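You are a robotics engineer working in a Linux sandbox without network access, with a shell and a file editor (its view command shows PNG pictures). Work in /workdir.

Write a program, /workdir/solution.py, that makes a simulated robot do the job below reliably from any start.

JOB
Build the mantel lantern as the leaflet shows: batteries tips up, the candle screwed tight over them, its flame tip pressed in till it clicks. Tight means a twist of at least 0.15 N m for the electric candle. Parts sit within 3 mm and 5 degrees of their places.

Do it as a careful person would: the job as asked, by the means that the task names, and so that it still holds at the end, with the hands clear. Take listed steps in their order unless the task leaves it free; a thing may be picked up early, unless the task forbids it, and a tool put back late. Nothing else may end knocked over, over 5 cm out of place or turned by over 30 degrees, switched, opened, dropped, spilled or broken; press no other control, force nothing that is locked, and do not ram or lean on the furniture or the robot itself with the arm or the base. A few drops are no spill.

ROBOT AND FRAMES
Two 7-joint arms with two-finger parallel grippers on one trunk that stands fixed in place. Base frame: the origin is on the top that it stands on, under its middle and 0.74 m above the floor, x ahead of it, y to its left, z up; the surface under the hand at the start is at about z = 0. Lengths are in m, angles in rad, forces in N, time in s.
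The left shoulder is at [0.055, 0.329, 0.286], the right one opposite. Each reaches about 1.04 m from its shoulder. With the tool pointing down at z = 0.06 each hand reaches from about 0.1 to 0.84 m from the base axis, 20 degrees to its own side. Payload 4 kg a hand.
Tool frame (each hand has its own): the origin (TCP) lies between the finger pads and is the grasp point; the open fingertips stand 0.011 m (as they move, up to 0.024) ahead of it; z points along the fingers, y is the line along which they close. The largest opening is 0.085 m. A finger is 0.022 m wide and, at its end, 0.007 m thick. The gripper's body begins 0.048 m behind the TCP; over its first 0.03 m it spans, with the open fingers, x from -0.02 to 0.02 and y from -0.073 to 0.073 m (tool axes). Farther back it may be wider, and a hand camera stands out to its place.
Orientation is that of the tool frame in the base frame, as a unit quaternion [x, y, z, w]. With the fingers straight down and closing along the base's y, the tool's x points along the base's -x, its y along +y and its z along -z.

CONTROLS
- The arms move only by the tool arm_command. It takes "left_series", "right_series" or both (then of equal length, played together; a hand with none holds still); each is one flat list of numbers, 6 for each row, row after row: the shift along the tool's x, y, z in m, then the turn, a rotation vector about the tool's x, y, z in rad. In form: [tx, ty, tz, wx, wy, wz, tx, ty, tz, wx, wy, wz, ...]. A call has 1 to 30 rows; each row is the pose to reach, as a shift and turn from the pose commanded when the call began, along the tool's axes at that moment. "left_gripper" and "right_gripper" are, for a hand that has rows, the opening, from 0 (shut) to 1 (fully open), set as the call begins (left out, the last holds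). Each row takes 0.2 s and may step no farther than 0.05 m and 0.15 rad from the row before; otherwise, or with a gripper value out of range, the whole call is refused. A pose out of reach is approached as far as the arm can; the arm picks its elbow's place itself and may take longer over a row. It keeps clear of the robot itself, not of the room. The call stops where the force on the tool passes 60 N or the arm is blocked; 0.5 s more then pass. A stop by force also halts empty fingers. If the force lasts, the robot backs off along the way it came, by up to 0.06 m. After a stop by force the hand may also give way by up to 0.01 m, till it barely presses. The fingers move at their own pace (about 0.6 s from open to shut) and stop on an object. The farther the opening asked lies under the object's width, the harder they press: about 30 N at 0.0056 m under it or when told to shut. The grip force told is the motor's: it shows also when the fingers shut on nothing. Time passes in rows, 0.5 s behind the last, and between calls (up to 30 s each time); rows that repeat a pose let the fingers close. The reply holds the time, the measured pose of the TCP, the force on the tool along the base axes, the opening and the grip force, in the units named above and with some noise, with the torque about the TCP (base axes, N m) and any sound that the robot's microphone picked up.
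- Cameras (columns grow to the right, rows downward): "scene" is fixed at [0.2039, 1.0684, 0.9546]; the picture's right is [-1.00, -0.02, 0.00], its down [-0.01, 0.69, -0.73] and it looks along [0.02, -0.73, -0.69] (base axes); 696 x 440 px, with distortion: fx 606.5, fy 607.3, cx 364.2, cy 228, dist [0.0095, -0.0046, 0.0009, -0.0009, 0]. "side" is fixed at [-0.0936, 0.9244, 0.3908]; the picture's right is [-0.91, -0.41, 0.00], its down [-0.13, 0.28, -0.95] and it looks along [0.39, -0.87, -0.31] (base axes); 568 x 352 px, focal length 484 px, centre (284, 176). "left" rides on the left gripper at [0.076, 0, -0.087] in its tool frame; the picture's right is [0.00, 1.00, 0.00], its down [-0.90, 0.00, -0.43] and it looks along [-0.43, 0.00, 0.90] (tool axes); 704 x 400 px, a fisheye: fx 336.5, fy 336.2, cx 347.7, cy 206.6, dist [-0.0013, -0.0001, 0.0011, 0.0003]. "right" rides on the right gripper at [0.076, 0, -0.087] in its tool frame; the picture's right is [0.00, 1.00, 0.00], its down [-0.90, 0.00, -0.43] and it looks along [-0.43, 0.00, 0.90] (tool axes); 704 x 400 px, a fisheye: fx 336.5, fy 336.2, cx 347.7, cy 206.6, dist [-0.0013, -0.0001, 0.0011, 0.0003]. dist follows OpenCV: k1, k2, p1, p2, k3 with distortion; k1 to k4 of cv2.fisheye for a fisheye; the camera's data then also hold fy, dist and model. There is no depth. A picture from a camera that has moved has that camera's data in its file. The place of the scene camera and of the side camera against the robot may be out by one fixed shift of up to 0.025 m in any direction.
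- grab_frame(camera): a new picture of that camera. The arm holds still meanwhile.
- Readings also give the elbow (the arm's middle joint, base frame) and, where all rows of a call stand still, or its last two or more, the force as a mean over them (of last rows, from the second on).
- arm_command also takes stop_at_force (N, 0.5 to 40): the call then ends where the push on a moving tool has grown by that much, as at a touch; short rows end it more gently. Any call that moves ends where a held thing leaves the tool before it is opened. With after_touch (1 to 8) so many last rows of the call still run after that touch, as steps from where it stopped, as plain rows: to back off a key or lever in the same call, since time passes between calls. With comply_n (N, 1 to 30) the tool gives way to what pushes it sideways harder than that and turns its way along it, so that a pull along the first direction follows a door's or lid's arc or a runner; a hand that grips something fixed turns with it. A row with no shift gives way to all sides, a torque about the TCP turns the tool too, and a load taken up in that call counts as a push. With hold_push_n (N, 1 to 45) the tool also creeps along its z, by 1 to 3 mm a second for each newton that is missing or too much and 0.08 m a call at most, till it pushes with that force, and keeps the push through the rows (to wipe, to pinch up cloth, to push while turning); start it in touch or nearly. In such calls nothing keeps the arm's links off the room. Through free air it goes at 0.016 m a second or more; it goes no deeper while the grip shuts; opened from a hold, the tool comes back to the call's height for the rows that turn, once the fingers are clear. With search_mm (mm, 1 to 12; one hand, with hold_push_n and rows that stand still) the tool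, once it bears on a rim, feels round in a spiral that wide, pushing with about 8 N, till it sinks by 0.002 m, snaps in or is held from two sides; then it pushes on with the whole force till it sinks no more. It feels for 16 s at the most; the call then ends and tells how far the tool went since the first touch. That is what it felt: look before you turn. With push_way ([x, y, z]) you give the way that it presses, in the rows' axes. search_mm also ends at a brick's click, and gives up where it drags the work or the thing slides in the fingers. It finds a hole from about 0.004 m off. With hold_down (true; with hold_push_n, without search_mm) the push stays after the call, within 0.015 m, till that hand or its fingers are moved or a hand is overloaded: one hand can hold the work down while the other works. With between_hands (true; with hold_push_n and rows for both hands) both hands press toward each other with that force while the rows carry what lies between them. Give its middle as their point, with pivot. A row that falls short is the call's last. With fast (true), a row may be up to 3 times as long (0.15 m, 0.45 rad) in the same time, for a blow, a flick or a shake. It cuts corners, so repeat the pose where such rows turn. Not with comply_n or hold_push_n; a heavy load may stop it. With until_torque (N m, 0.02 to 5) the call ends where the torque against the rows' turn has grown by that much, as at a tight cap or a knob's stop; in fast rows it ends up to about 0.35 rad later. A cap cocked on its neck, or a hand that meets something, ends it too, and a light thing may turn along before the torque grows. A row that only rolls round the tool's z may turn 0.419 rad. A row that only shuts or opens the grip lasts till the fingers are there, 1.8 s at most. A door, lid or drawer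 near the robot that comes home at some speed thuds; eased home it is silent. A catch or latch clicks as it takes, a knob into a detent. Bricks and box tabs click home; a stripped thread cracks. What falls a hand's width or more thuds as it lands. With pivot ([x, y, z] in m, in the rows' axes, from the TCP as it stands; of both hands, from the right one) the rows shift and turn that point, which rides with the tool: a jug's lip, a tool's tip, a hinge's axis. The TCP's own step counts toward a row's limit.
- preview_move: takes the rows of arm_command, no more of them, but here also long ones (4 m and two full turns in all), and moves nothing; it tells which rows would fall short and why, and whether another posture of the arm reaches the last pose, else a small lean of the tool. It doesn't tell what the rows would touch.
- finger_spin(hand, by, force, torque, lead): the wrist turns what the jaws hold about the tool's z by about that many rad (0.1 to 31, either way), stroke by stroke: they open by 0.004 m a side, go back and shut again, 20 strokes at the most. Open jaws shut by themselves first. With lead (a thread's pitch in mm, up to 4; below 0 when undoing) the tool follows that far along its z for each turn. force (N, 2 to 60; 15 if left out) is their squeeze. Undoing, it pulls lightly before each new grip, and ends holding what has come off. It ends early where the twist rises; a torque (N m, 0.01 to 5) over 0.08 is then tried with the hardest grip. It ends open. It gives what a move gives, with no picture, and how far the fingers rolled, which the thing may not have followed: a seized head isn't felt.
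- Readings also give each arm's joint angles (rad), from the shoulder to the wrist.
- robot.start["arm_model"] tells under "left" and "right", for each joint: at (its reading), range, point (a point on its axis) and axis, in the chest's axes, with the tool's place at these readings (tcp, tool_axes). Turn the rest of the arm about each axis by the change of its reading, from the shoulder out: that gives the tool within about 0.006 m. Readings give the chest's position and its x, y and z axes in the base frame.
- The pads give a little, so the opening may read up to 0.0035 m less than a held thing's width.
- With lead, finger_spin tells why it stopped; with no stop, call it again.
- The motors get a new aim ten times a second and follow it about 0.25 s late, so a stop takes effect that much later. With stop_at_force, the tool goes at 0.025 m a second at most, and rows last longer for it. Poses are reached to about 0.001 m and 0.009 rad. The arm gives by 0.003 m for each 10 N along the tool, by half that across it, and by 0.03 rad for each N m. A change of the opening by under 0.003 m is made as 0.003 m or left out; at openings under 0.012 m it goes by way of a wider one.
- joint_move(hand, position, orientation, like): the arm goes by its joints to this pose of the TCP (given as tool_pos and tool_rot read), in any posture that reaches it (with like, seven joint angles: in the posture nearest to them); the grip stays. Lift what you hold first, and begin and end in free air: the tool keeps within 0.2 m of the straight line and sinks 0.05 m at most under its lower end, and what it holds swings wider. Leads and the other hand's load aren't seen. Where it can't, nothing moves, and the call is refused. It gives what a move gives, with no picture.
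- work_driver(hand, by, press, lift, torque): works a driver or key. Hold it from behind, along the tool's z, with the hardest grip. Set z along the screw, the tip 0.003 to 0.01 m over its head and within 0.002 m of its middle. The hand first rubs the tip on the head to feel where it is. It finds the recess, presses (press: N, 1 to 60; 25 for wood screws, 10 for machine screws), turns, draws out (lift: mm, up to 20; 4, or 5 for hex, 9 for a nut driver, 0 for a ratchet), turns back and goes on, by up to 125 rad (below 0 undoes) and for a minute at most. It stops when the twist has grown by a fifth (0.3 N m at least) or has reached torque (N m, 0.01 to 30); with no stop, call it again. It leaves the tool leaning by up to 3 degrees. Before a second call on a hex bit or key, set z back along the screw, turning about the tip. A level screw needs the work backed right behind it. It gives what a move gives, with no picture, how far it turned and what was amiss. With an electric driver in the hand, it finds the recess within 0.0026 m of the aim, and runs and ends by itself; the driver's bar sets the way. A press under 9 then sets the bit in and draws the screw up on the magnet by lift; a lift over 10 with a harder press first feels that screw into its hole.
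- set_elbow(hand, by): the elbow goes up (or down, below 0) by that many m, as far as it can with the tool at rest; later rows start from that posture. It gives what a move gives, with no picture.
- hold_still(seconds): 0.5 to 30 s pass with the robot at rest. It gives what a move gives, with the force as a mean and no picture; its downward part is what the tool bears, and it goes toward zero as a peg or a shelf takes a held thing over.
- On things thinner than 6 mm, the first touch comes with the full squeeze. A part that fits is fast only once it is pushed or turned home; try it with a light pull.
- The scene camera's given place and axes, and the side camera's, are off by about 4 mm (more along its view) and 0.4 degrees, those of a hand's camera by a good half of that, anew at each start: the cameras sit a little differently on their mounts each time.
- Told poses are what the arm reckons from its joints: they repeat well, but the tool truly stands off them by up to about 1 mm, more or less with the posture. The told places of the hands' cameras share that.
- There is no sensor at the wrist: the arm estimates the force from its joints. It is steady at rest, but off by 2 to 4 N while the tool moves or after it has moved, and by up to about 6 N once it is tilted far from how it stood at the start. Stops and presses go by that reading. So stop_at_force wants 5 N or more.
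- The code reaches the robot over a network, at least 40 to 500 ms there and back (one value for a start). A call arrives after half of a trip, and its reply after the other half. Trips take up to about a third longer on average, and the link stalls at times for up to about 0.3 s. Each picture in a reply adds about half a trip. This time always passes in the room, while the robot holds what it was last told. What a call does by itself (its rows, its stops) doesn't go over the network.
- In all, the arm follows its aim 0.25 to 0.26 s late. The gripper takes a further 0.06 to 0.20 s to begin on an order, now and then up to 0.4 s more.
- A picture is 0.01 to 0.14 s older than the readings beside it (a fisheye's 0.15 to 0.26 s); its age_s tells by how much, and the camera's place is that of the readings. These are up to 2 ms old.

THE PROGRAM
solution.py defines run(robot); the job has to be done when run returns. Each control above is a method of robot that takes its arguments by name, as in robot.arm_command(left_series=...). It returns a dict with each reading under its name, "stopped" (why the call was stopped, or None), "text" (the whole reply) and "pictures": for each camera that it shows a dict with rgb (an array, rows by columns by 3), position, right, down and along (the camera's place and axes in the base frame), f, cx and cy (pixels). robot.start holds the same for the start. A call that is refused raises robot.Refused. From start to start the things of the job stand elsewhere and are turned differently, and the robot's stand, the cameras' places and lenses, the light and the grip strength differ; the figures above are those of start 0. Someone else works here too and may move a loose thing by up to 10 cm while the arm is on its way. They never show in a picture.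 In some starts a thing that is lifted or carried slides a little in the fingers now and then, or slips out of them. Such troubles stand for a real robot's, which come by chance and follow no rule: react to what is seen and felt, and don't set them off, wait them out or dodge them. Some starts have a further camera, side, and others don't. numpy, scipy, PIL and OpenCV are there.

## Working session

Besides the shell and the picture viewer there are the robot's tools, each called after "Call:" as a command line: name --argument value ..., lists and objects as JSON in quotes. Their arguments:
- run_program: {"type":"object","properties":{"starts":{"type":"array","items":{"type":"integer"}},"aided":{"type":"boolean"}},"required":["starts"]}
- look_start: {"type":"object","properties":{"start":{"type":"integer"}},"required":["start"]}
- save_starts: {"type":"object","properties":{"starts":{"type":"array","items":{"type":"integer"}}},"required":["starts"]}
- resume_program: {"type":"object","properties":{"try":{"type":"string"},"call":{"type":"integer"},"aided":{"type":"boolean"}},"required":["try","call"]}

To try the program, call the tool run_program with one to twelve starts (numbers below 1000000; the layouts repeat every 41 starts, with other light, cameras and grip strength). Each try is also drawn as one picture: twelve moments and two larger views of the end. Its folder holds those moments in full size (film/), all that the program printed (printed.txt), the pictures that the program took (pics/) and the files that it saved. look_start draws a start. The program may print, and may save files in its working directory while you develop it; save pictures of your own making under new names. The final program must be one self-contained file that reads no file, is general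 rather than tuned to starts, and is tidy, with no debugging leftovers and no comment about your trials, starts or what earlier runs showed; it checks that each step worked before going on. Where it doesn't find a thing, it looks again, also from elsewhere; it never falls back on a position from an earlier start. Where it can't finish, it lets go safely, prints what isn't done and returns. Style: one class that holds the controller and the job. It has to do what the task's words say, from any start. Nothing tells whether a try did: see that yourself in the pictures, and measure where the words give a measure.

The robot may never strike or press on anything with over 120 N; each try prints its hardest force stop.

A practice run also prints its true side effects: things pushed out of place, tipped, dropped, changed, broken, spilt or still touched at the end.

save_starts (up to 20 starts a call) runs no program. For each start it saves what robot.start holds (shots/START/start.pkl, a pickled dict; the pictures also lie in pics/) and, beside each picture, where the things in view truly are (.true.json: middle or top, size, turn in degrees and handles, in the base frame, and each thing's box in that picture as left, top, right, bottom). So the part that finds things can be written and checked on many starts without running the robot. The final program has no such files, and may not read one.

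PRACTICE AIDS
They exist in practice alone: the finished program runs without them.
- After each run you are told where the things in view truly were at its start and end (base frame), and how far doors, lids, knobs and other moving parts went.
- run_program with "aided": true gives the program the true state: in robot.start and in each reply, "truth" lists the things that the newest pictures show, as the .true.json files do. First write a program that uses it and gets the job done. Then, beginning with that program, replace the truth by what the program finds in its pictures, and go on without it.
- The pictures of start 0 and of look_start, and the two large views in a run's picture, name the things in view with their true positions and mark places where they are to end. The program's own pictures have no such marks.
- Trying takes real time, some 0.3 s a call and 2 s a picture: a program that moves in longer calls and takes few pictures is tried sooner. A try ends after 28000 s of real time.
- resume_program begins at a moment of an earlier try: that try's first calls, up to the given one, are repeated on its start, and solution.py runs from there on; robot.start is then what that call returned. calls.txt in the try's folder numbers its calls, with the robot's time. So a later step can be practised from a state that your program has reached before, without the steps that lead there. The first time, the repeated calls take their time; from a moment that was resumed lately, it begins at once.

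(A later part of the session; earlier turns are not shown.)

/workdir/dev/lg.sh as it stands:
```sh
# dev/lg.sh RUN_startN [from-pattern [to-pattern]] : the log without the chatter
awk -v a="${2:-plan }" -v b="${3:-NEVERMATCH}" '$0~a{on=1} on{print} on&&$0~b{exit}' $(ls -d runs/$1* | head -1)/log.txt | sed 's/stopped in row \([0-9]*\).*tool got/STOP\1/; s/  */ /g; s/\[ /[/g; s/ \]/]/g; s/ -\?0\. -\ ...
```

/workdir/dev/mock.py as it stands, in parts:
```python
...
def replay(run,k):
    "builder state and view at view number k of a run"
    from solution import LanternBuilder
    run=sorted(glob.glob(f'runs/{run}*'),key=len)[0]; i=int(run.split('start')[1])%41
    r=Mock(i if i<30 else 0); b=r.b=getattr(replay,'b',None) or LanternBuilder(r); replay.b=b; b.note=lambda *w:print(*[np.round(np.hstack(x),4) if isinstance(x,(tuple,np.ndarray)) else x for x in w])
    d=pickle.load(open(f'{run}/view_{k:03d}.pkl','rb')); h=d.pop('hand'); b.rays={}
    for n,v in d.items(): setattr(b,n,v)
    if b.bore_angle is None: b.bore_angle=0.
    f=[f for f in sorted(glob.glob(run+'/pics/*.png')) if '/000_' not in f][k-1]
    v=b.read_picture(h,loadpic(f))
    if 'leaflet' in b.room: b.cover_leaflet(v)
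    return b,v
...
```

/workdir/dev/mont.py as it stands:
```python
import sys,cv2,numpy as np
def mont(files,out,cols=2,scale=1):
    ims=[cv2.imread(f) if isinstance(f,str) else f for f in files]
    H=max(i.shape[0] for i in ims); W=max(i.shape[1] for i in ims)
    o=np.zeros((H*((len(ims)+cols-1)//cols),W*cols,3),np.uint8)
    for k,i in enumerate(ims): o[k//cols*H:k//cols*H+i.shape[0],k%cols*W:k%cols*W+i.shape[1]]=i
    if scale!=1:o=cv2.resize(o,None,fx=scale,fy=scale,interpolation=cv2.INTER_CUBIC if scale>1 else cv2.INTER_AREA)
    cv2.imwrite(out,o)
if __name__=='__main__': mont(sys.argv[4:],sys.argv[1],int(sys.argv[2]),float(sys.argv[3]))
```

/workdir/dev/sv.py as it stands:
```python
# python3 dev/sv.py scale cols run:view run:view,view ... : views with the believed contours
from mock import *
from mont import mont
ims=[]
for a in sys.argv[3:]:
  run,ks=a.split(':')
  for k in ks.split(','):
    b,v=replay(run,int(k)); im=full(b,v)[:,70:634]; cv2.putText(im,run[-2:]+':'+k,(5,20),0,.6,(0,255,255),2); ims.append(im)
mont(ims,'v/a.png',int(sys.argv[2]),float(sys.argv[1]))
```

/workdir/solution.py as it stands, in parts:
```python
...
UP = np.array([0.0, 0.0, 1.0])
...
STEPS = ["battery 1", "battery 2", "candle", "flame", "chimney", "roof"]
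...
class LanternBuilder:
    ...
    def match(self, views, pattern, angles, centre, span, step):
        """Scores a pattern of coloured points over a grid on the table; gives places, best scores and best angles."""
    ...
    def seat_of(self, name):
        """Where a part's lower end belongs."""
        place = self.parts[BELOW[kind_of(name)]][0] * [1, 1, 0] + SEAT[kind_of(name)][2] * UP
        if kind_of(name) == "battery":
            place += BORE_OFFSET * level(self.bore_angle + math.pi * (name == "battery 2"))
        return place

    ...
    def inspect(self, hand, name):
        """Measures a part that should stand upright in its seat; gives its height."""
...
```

Call:
run_program --starts '[0,1,2,5,7,8]'

```text
start 0: the program crashed; ended at 229 s after 124 calls; force stops 0; side effects: none; picture: runs/022_start0/film.png
truly, at the start (base frame, m): lantern foot middle [0.232, 0.047, 0.025], turned -64.0 degrees; battery middle [0.185, 0.339, 0.025], turned 109.0 degrees; battery middle [0.339, 0.154, 0.025], turned -171.0 degrees; frosted glass chimney middle [0.187, -0.176, 0.068], turned -12.0 degrees; lantern roof middle [0.287, -0.173, 0.025], turned 106.0 degrees; electric candle middle [0.297, 0.491, 0.023], turned 13.0 degrees; flame tip middle [0.334, 0.399, 0.007], turned 98.0 degrees; leaflet middle [0.486, 0.001, 0.133], turned -88.0 degrees; parts block middle [0.24, 0.235, 0.009], turned -90.0 degrees
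truly, at the end (base frame, m): lantern foot middle [0.232, 0.047, 0.025], turned -64.0 degrees; battery middle [0.198, 0.321, 0.025], turned 106.0 degrees; battery middle [0.228, 0.055, 0.045], turned -156.0 degrees; frosted glass chimney middle [0.187, -0.176, 0.068], turned -12.0 degrees; lantern roof middle [0.287, -0.173, 0.025], turned 106.0 degrees; electric candle middle [0.297, 0.491, 0.023], turned 13.0 degrees; flame tip middle [0.334, 0.399, 0.007], turned 98.0 degrees; parts block middle [0.24, 0.235, 0.009], turned -90.0 degrees; leaflet middle [0.486, 0.001, 0.133], turned -88.0 degrees
Setback: the battery 2 slipped out of the fingers
Traceback (most recent call last):
  File "solution.py", line 1602, in run
    LanternBuilder(robot).build()
    ~~~~~~~~~~~~~~~~~~~~~~~~~~~^^
  File "solution.py", line 1590, in build
    self.persist(self.install, left[0])
    ~~~~~~~~~~~~^^^^^^^^^^^^^^^^^^^^^^^
  File "solution.py", line 1566, in persist
    return step(*arguments)
  File "solution.py", line 1533, in install
    self.recheck(name)
    ~~~~~~~~~~~~^^^^^^
  File "solution.py", line 1450, in recheck
    hand, _ = self.above(name, (top + 0.08,), 0.06)
              ~~~~~~~~~~^^^^^^^^^^^^^^^^^^^^^^^^^^^
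  File "solution.py", line 1462, in above
    hand, _, axes = self.go_with_either(places, axes, opening, ignore=self.seated, watched=heights[-1])
                    ~~~~~~~~~~~~~~~~~~~^^^^^^^^^^^^^^^^^^^^^^^^^^^^^^^^^^^^^^^^^^^^^^^^^^^^^^^^^^^^^^^^
  File "solution.py", line 1120, in go_with_either
    return hand, *self.go_to_best(hand, places, axes, extra, ignore, watched)
                  ~~~~~~~~~~~~~~~^^^^^^^^^^^^^^^^^^^^^^^^^^^^^^^^^^^^^^^^^^^^
  File "solution.py", line 1112, in go_to_best
    self.go_along(hand, postures[costs.argmin()], watched)
    ~~~~~~~~~~~~~^^^^^^^^^^^^^^^^^^^^^^^^^^^^^^^^^^^^^^^^^
  File "solution.py", line 1100, in go_along
    self.post_watcher(hand, postures, watched)
    ~~~~~~~~~~~~~~~~~^^^^^^^^^^^^^^^^^^^^^^^^^
  File "solution.py", line 1088, in post_watcher
    closing = self.forward(self.arms[hand], postures[1:2])[1][0, :, 1]
              ~~~~~~~~~~~~~~~~~~~~~~~~~~~~~~~~~~~~~~~~~~~~~~~^^^^^^^^^
IndexError: index 0 is out of bounds for axis 0 with size 0

start 1: the program ran to its end; ended at 1424 s after 1243 calls; force stops 0; side effects: none; picture: runs/022_start1/film.png
truly, at the start (base frame, m): lantern foot middle [0.429, 0.123, 0.025], turned 5.0 degrees; battery middle [0.67, 0.109, 0.007], turned -4.0 degrees; battery middle [0.826, -0.089, 0.025], turned -136.0 degrees; frosted glass chimney middle [0.347, -0.06, 0.068], turned 142.0 degrees; lantern roof middle [0.191, 0.138, 0.025], turned 22.0 degrees; electric candle middle [0.639, 0.218, 0.023], turned -163.0 degrees; flame tip middle [0.291, 0.14, 0.007], turned 132.0 degrees; leaflet middle [0.473, -0.287, 0.133], turned -180.0 degrees; parts block middle [0.638, 0.052, 0.009], turned 152.0 degrees
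truly, at the end (base frame, m): lantern foot middle [0.429, 0.124, 0.025], turned 2.0 degrees; battery middle [0.438, 0.124, 0.045], turned -152.0 degrees; battery middle [0.42, 0.123, 0.045], turned -155.0 degrees; frosted glass chimney middle [0.511, 0.231, 0.162], turned -180.0 degrees; lantern roof middle [0.191, 0.138, 0.025], turned 22.0 degrees; electric candle middle [0.429, 0.124, 0.058], turned -149.0 degrees; flame tip middle [0.429, 0.124, 0.107], turned -61.0 degrees; leaflet middle [0.473, -0.287, 0.133], turned -180.0 degrees; parts block middle [0.638, 0.052, 0.009], turned 152.0 degrees
Setback: the candle did not go into its seat
Setback: the chimney did not go into its seat
Setback: the chimney did not go into its seat
Setback: the chimney did not go into its seat
Setback: the chimney did not go into its seat
Setback: the chimney did not go into its seat
Setback: the chimney did not go into its seat
Setback: the chimney did not go into its seat
Setback: the chimney does not sit in the fingers as it did
Not done: chimney, roof (the chimney does not sit in the fingers as it did).
Setback: the chimney slipped out of the fingers

start 2: the program ran to its end; ended at 671 s after 346 calls; force stops 0; side effects: none; picture: runs/022_start2/film.png
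truly, at the start (base frame, m): lantern foot middle [0.331, -0.157, 0.025], turned 144.0 degrees; battery middle [0.087, -0.018, 0.025], turned 87.0 degrees; battery middle [0.151, -0.292, 0.025], turned -92.0 degrees; frosted glass chimney middle [0.381, -0.431, 0.068], turned 151.0 degrees; lantern roof middle [0.269, -0.332, 0.025], turned 173.0 degrees; electric candle middle [0.293, 0.216, 0.023], turned 122.0 degrees; flame tip middle [0.138, -0.182, 0.007], turned -95.0 degrees; leaflet middle [0.563, -0.208, 0.133], turned -88.0 degrees; parts block middle [0.24, 0.035, 0.009], turned -90.0 degrees
truly, at the end (base frame, m): lantern foot middle [0.331, -0.157, 0.025], turned 142.0 degrees; battery middle [0.338, -0.163, 0.045], turned 46.0 degrees; battery middle [0.324, -0.152, 0.045], turned -80.0 degrees; frosted glass chimney middle [0.331, -0.157, 0.088], turned -157.0 degrees; lantern roof middle [0.332, -0.158, 0.174], turned -179.0 degrees; electric candle middle [0.331, -0.157, 0.058], turned 166.0 degrees; flame tip middle [0.331, -0.157, 0.107], turned 74.0 degrees; leaflet middle [0.563, -0.208, 0.133], turned -88.0 degrees; parts block middle [0.24, 0.035, 0.009], turned -90.0 degrees
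The lantern is built.

start 5: the program ran to its end; ended at 612 s after 354 calls; force stops 0; side effects: none; picture: runs/022_start5/film.png
truly, at the start (base frame, m): lantern foot middle [0.467, -0.119, 0.025], turned -2.0 degrees; battery middle [0.291, 0.015, 0.025], turned -47.0 degrees; battery middle [0.286, -0.157, 0.025], turned -154.0 degrees; frosted glass chimney middle [0.684, 0.023, 0.068], turned -20.0 degrees; lantern roof middle [0.59, -0.242, 0.025], turned 167.0 degrees; electric candle middle [0.082, -0.076, 0.023], turned -104.0 degrees; flame tip middle [0.559, 0.008, 0.007], turned 106.0 degrees; leaflet middle [0.552, 0.247, 0.133], turned -9.0 degrees; parts block middle [0.265, -0.06, 0.009], turned 0.0 degrees
truly, at the end (base frame, m): lantern foot middle [0.467, -0.118, 0.025], turned -5.0 degrees; battery middle [0.459, -0.117, 0.045], turned 35.0 degrees; battery middle [0.476, -0.119, 0.045], turned -136.0 degrees; frosted glass chimney middle [0.468, -0.118, 0.088], turned -19.0 degrees; lantern roof middle [0.468, -0.117, 0.171], turned -169.0 degrees; electric candle middle [0.467, -0.118, 0.058], turned -170.0 degrees; flame tip middle [0.467, -0.118, 0.107], turned 180.0 degrees; parts block middle [0.265, -0.06, 0.009], turned 0.0 degrees; leaflet middle [0.552, 0.247, 0.133], turned -9.0 degrees
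The lantern is built.

start 7: the program ran to its end; ended at 705 s after 371 calls; force stops 0; side effects: none; picture: runs/022_start7/film.png
truly, at the start (base frame, m): lantern foot middle [0.282, -0.135, 0.025], turned 47.0 degrees; battery middle [0.101, -0.145, 0.025], turned -40.0 degrees; battery middle [0.146, 0.099, 0.025], turned -22.0 degrees; frosted glass chimney middle [0.307, -0.435, 0.068], turned 30.0 degrees; lantern roof middle [0.136, -0.217, 0.025], turned -102.0 degrees; electric candle middle [0.14, -0.024, 0.023], turned -137.0 degrees; flame tip middle [0.196, 0.165, 0.007], turned -4.0 degrees; leaflet middle [0.553, -0.268, 0.133], turned -110.0 degrees; parts block middle [0.24, 0.035, 0.009], turned -90.0 degrees
truly, at the end (base frame, m): lantern foot middle [0.282, -0.135, 0.025], turned 44.0 degrees; battery middle [0.276, -0.141, 0.045], turned 71.0 degrees; battery middle [0.288, -0.129, 0.045], turned -58.0 degrees; frosted glass chimney middle [0.283, -0.134, 0.088], turned 86.0 degrees; lantern roof middle [0.283, -0.134, 0.171], turned -86.0 degrees; electric candle middle [0.282, -0.135, 0.058], turned 93.0 degrees; flame tip middle [0.282, -0.135, 0.107], turned 118.0 degrees; leaflet middle [0.553, -0.268, 0.133], turned -110.0 degrees; parts block middle [0.24, 0.035, 0.009], turned -90.0 degrees
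Setback: the candle is not where it was
The lantern is built.

start 8: the program ran to its end; ended at 609 s after 357 calls; force stops 0; side effects: none; picture: runs/022_start8/film.png
truly, at the start (base frame, m): lantern foot middle [0.487, -0.077, 0.025], turned -65.0 degrees; battery middle [0.153, 0.08, 0.025], turned 74.0 degrees; battery middle [0.228, 0.018, 0.025], turned 42.0 degrees; frosted glass chimney middle [0.638, 0.055, 0.068], turned 141.0 degrees; lantern roof middle [0.657, -0.169, 0.025], turned 159.0 degrees; electric candle middle [0.14, -0.168, 0.023], turned -167.0 degrees; flame tip middle [0.365, -0.123, 0.007], turned -12.0 degrees; leaflet middle [0.508, 0.274, 0.133], turned 15.0 degrees; parts block middle [0.281, -0.146, 0.009], turned 9.0 degrees
truly, at the end (base frame, m): lantern foot middle [0.488, -0.077, 0.025], turned -70.0 degrees; battery middle [0.484, -0.069, 0.045], turned 28.0 degrees; battery middle [0.491, -0.085, 0.045], turned -27.0 degrees; frosted glass chimney middle [0.488, -0.077, 0.088], turned 140.0 degrees; lantern roof middle [0.489, -0.076, 0.171], turned 177.0 degrees; electric candle middle [0.488, -0.077, 0.058], turned 105.0 degrees; flame tip middle [0.488, -0.077, 0.107], turned 172.0 degrees; parts block middle [0.252, -0.149, 0.009], turned 8.0 degrees; leaflet middle [0.508, 0.274, 0.133], turned 15.0 degrees
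The lantern is built.
```

```bash
cd /workdir && sh dev/lg.sh 022_start0 "slipped" | cut -c1-140; echo ==== 1; sh dev/lg.sh 022_start1 "plan candle" "inspect" | cut -c1-150 | awk 'NR<16 || /Setback|inspect/'; echo ...; sh dev/lg.sh 022_start1 "plan chimney" "Setback" | cut -c1-150 | head -24; echo ==== 2; sh dev/lg.sh 022_start2 "plan roof" | cut -c1-150 | tail -9
```

```text
[202] Setback: the battery 2 slipped out of the fingers
v27 v28 v29 [226] block .9776 [.238 .232] 1.597
[226] refit battery 2 [.236 .0425 .02] .6337 .1779
==== 1
[269] plan candle 1.4652 left [.9659 . -.2588] [. -. -1.]
v39 [283] refit candle [.6049 .2081 .0228 .9551 .2963 .] .7339 .7713
v40 [285] refit candle [.6049 .2079 .0228 .9541 .2994 .] .6766 .6469
[289] grasp [-.0001 -.0002 -.0006]
[299] watcher right [.1498 -.1498 .1436] 25.8545 -.0685 .9744 .0
v41 v42 [317] register foot [.0008 -.0018 -.0001] .66/232 .00/0
[317] measure candle [-.0025 -. .0019] [.9653 .0004 -.2612] .7319 .7941 [.4286 .1259 .0002] .6646
[324] lower candle .0535 [.4289 .1257 .0538] None [1.3 -1. -.7]
v43 v44 [326] register foot [.0005 .0005 -.0002] .68/214 .00/0
[326] measure candle [-.0006 -.0005 .0003] [.9648 .0005 -.263] .7528 .6935 [.4293 .1248 .0003] .6831
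[333] lower candle .0425 [.4285 .1259 .0493] STOP7 [.6 -.1 3.5]
v45 v46 [336] register foot [.0013 -.0006 -.0001] .68/208 .00/0
[336] measure candle [-.0002 .0001 .] [.9643 .0003 -.2648] .7423 .691 [.4292 .1249 .0003] .6812
[342] lower candle .0425 [.4295 .1252 .0491] STOP8 [.5 -.1 3.2]
v47 v48 [345] register foot [.0011 -.0004 -.0001] .68/207 .00/0
[406] Setback: the candle did not go into its seat
[501] inspect candle [-.0001 .0001 -.0007] [.0036 -.0007 1.] .7373 .7376
...
[697] plan chimney .2219 left [. . -1.] [-.1045 -.9945 .]
v99 [706] refit chimney [.3486 -.0611 -.0001] .5913 .7883
v100 [708] refit chimney [.3489 -.0608 -.0001] .5638 .8311
[712] grasp [-.0003 .0001 .0003]
[723] watcher right [-.2763 . .2028] 2.4788 .0979 .9511 .0
v101 v102 [729] register foot [.0004 .0014 -.0001] .69/152 .55/141
[729] measure chimney [-.0013 -.0002 .0002] [.0117 .0005 -.9999] .4033 .4021 [.4303 .1246 .0001] .6193
[739] lower chimney .032 [.43 .1244 .0466] STOP29 [1.1 -.7 -1.1]
v103 v104 [742] register foot [.0002 .0013 -.] .70/156 .58/121
[742] measure chimney [.0005 -.0002 -.0008] [.004 .0019 -1.] .4592 .4575 [.4302 .1243 -.0001] .6558
[748] lower chimney .032 [.4303 .1253 .0476] STOP4 [1.5 1.9 -1.6]
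v105 v106 [750] register foot [.0004 .0013 -.] .70/156 .58/121
[750] measure chimney [.0007 -. .0001] [-.004 .0007 -1.] .4538 .4564 [.4302 .1243 -.] .6504
[756] lower chimney .032 [.43 .1243 .0478] STOP3 [1.4 -.5 -.5]
v107 v108 [759] register foot [.0006 .0012 .0001] .70/156 .60/119
[759] measure chimney [.0006 -. -.0001] [-.009 .0012 -1.] .4578 .4514 [.4305 .1242 .] .6622
[764] lower chimney .032 [.4301 .1243 .0478] STOP4 [2.7 -.1 -2.5]
v109 v110 [767] register foot [.0005 .001 .] .70/158 .59/121
[767] measure chimney [.0008 . .0001] [-.0142 .0012 -.9999] .4563 .4496 [.4303 .1241 .] .6554
[772] lower chimney .032 [.4305 .124 .0474] STOP3 [2. .2 -.8]
v111 v112 [775] register foot [.0003 .0012 .] .69/157 .61/121
[775] measure chimney [-.0002 .0001 .0003] [-.0138 .0012 -.9999] .448 .4447 [.4304 .1243 .] .6596
[780] lower chimney .032 [.4304 .125 .0467] STOP3 [.7 -.4 -2.8]
v113 v114 [783] register foot [.0005 .0015 .] .69/157 .61/121
==== 2
v67 v68 [644] register chimney [.0033 -.0008 .] .59/200 .75/130
[644] measure roof [.0002 -.0002 .0002] [.0015 .0005 -1.] .7543 .7544 [.3323 -.1577 .02] .6535
[650] lower roof .159 [.3319 -.1576 .1585] None [.6 -1. -.1]
v69 v70 [653] register chimney [-.0023 -.0033 -.] .59/150 .76/86
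[653] measure roof [.0005 .0001 .0015] [-.0086 -.0007 -1.] .6982 .7001 [.3325 -.1585 .0201] .6576
[660] lower roof .148 [.3325 -.1585 .1478] None [-1.1 -.2 -.4]
[662] lower roof .144 [.3324 -.1587 .1475] None [-1.7 .9 5.8]
v71 v72 [668] register chimney [-.0022 -.0034 -.] .67/110 .76/60
[668] inspect roof [-. -.0003 .0003] [.0051 -.0085 1.] .7293 .7289
```

```bash
cd /workdir && python3 dev/sv.py 0.72 3 022_start1:101,102,105,43,44 022_start2:71
```

```text
(no output)
```

View /workdir/v/a.png

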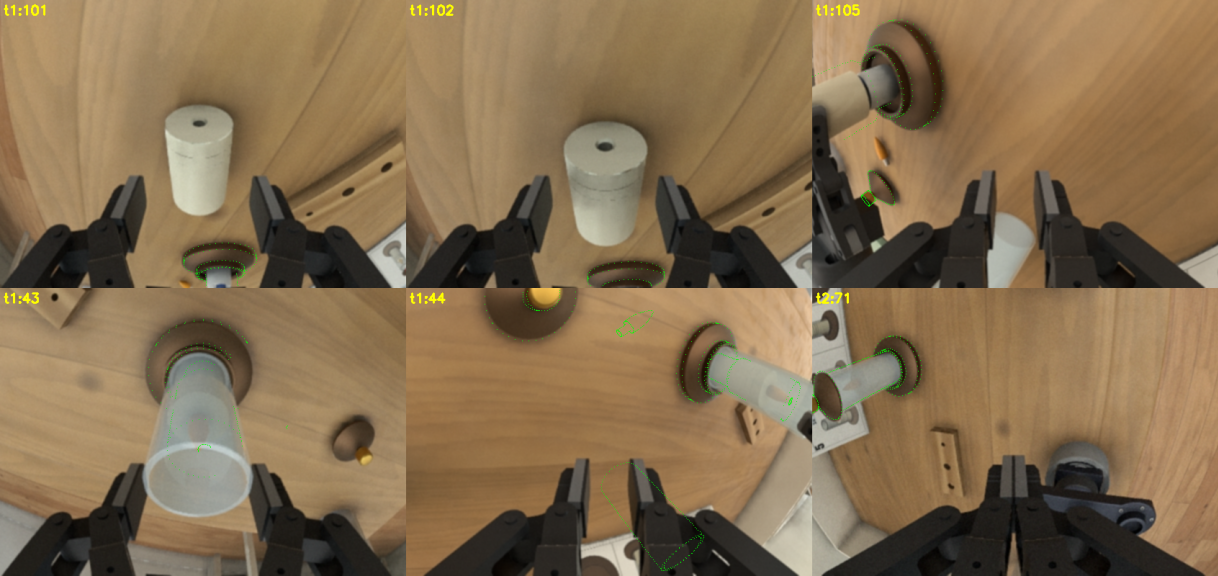

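```bash
cd /workdir && python3 - <<'E'
s=open('dev/mock.py').read()
s=s.replace("""f=[f for f in sorted(glob.glob(run+'/pics/*.png')) if '/000_' not in f][k-1]""","""f=[f for f in sorted(glob.glob(run+'/pics/*.png'),key=lambda f:int(f.split('/')[-1].split('_')[0])) if '/000_' not in f][k-1]""")
open('dev/mock.py','w').write(s)
E
python3 dev/sv.py 0.72 3 022_start1:101,102,105,43,44,100
```

```text
(no output)
```

View /workdir/v/a.png

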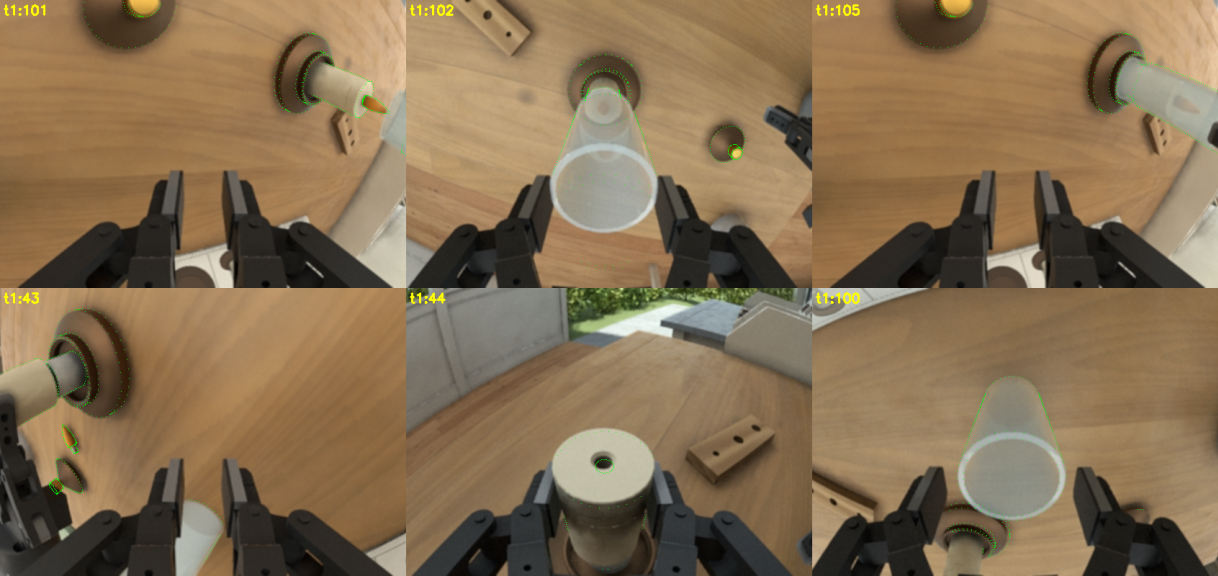

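```bash
cd /workdir && sh dev/lg.sh 022_start1 "plan candle" "inspect" | grep -E "lower|watcher|Setback|measure" | sed 's/candle//; s/\[[-. 0-9]*\]$//' | awk '/measure/{m=$(NF-3)" "$(NF-2); next} {print $0, m}' | cut -c1-110; echo; for r in runs/02[0-2]_*; do echo -n "$r: "; grep -h "measure" $r/log.txt | awk '{s=$0; sub(/^[^[]*\[[0-9]*\][^[]*\[/,"",s); split(s,a," "); d=sqrt(a[1]^2+a[3]^2); if(d>.003) printf "%s %.1f; ",$3,d*1000}'; echo; done; grep -h "inspect roof" runs/02[0-2]_*/log.txt | cut -c1-100; grep -h "lower roof 0.14" runs/02[0-2]_*/log.txt | cut -c1-100
```

```text
[299] watcher right [.1498 -.1498 .1436] 25.8545 -.0685 .9744 .0 
[324] lower  .0535 [.4289 .1257 .0538] None  [.4286 .1259
[333] lower  .0425 [.4285 .1259 .0493] STOP7  [.4293 .1248
[342] lower  .0425 [.4295 .1252 .0491] STOP8  [.4292 .1249
[349] lower  .0425 [.4288 .1259 .0522] STOP8  [.4291 .1251
[356] lower  .0425 [.4295 .1245 .0518] STOP7  [.4292 .125
[365] lower  .0425 [.4285 .1259 .0519] STOP7  [.4291 .1251
[374] lower  .0425 [.4291 .124 .0516] STOP7  [.4289 .1252
[390] lower  .0425 [.428 .1274 .052] STOP5  [.4291 .1251
[405] lower  .0425 [.4299 .1241 .0516] STOP6  [.4291 .1249
[406] Setback: the  did not go into its seat [.4291 .1249
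[417] watcher right [.1498 -.1498 .1436] 2.0196 .1172 .9744 .0 [.4291 .1249
[426] lower  .0535 [.4278 .1262 .0685] STOP10  [.4281 .1263
[435] lower  .0535 [.4284 .1255 .0531] None  [.4283 .1257
[444] lower  .0425 [.4283 .1253 .0495] STOP7  [.4285 .1252
[451] lower  .0425 [.4289 .1258 .0515] STOP8  [.4283 .1256
[460] lower  .0425 [.4273 .1257 .0505] STOP7  [.4283 .1254
[469] lower  .0425 [.4286 .1249 .0496] STOP6  [.4284 .1252
[478] lower  .0425 [.427 .1255 .0494] STOP7  [.4287 .1249
[494] lower  .0425 [.4306 .1243 .0427] None  [.4287 .125
[496] lower  .021 [.4305 .1239 .0238] None  [.4287 .125

runs/020_start4: candle 4.6; chimney 10.3; 
runs/021_start0: flame 4.9; 
runs/021_start1: battery 3.6; battery 4.2; battery 4.7; battery 4.1; battery 5.9; 
runs/021_start2: candle 4.9; 
runs/021_start3: 
runs/021_start5: 
runs/021_start6: 
runs/022_start0: 
runs/022_start1: candle 3.1; candle 3.1; flame 4.2; chimney 8.7; 
runs/022_start2: candle 7.6; 
runs/022_start5: 
runs/022_start7: 
runs/022_start8: flame 3.2; chimney 4.2; 
[675] inspect roof [-0.0003  0.0005 -0.0012] [0.0019 0.0001 1.    ] 0.692 0.6918
[956] inspect roof [-0.0005 -0.0005  0.0001] [0.0083 0.0234 0.9997] 0.6865 0.6866
[903] inspect roof [-0.0003 -0.     -0.0017] [-0.002  -0.0011  1.    ] 0.6881 0.6882
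[923] inspect roof [0.0006 0.0005 0.0003] [-0.0061  0.0018  1.    ] 0.6966 0.6965
[668] inspect roof [-0.     -0.0003  0.0003] [ 0.0051 -0.0085  1.    ] 0.7293 0.7289
[610] inspect roof [ 0.0006  0.0012 -0.0022] [-0.0024 -0.0063  1.    ] 0.7101 0.7094
[703] inspect roof [ 0.0003 -0.0008 -0.0013] [-0.0046 -0.0008  1.    ] 0.6713 0.6708
[606] inspect roof [ 0.0005  0.0006 -0.0012] [0.0039 0.0008 1.    ] 0.6682 0.6682
[669] lower roof 0.148 [ 0.4488 -0.0124  0.1497] None [-1.1  1.4  3.1]
[670] lower roof 0.144 [ 0.4496 -0.0132  0.1462] None [-1.6  1.5  6.3]
[949] lower roof 0.148 [0.2332 0.048  0.1479] None [-0.8  1.6 -0.2]
[950] lower roof 0.144 [0.2325 0.0477 0.1461] None [-0.8  0.5  4.3]
[896] lower roof 0.148 [0.442  0.0171 0.1493] None [0.  1.8 0.1]
[897] lower roof 0.144 [0.4423 0.0176 0.1459] None [-1.7  1.5  3.8]
[916] lower roof 0.148 [ 0.2593 -0.0384  0.1482] None [ 0.8 -0.1  0. ]
[917] lower roof 0.144 [ 0.2592 -0.0388  0.1469] None [0.5 0.3 8. ]
[660] lower roof 0.148 [ 0.3325 -0.1585  0.1478] None [-1.1 -0.2 -0.4]
[662] lower roof 0.144 [ 0.3324 -0.1587  0.1475] None [-1.7  0.9  5.8]
[603] lower roof 0.148 [ 0.4687 -0.1186  0.1498] None [ 0.3 -1.   3.1]
[604] lower roof 0.144 [ 0.4685 -0.1182  0.1467] None [ 0.9 -1.3  8.3]
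[696] lower roof 0.148 [ 0.2837 -0.1327  0.1498] None [0.5 0.3 2. ]
[697] lower roof 0.144 [ 0.2836 -0.1332  0.1466] None [ 1.5 -1.5  5.2]
[600] lower roof 0.148 [ 0.4879 -0.0769  0.1498] None [-0.7 -0.4  3.4]
[601] lower roof 0.144 [ 0.4886 -0.0764  0.1465] None [ 0.4 -0.8  6.5]
```

```bash
cd /workdir && cat > dev/i1.py <<'E'
# inspect strengths for the part really seated and for the next part (absent)
from mock import *
from solution import *
import re
for run in sys.argv[1:]:
    L=open(sorted(glob.glob(f'runs/{run}*'),key=len)[0]+'/log.txt').read().split('\n'); last=None; seen=set(); row=[]
    for l in L:
        m=re.match(r'\[\d+\] view (\d+)',l)
        if m: last=int(m[1])
        m=re.match(r'\[\d+\] inspect (battery \d|\w+)',l)
        if m and m[1] not in seen:
            name=m[1]; seen.add(name); res=[]
            for n in STEPS[STEPS.index(name):][:2]:
                b,w=replay(run,last-1); b,o=replay(run,last); out=[]; b.note=lambda *a:out.append(a); V=[w,o]; b.look=lambda hand:V.pop(0)
                b.parts[n]=(b.seat_of(n),UP)
                try: b.inspect(o['hand'],n)
                except Setback: pass
                a=[a for a in out if a[0]=='inspect']
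                res.append('%.2f/%.2f'%a[0][4:6] if a else '-')
            row.append(name[:3]+' '+' > '.join(res))
    print(run,' | '.join(row))
E
python3 dev/i1.py 022_start2 022_start5 022_start7 022_start8; python3 dev/sv.py 0.72 3 022_start0:27,28,29
```

```text
022_start2 bat 0.75/0.75 > 0.47/0.79 | bat 0.78/0.77 > 0.30/0.46 | can 0.75/0.75 > 0.16/0.67 | fla 0.77/0.77 > 0.25/0.26 | chi 0.64/0.64 > 0.22/0.33 | roo 0.73/0.73
022_start5 bat 0.68/0.68 > 0.53/0.69 | bat 0.71/0.70 > 0.34/0.49 | can 0.77/0.77 > 0.15/0.48 | fla 0.78/0.78 > 0.30/0.31 | chi 0.68/0.68 > 0.35/0.34 | roo 0.71/0.71
022_start7 bat 0.72/0.72 > 0.53/0.86 | bat 0.75/0.76 > 0.32/0.40 | can 0.75/0.75 > 0.15/0.67 | fla 0.76/0.75 > 0.27/0.33 | chi 0.65/0.65 > 0.25/0.29 | roo 0.67/0.69
022_start8 bat 0.64/0.64 > 0.42/0.55 | bat 0.61/0.61 > 0.27/0.42 | can 0.71/0.71 > 0.14/0.57 | fla 0.76/0.76 > 0.25/0.31 | chi 0.62/0.62 > 0.17/0.26 | roo 0.67/0.67
```

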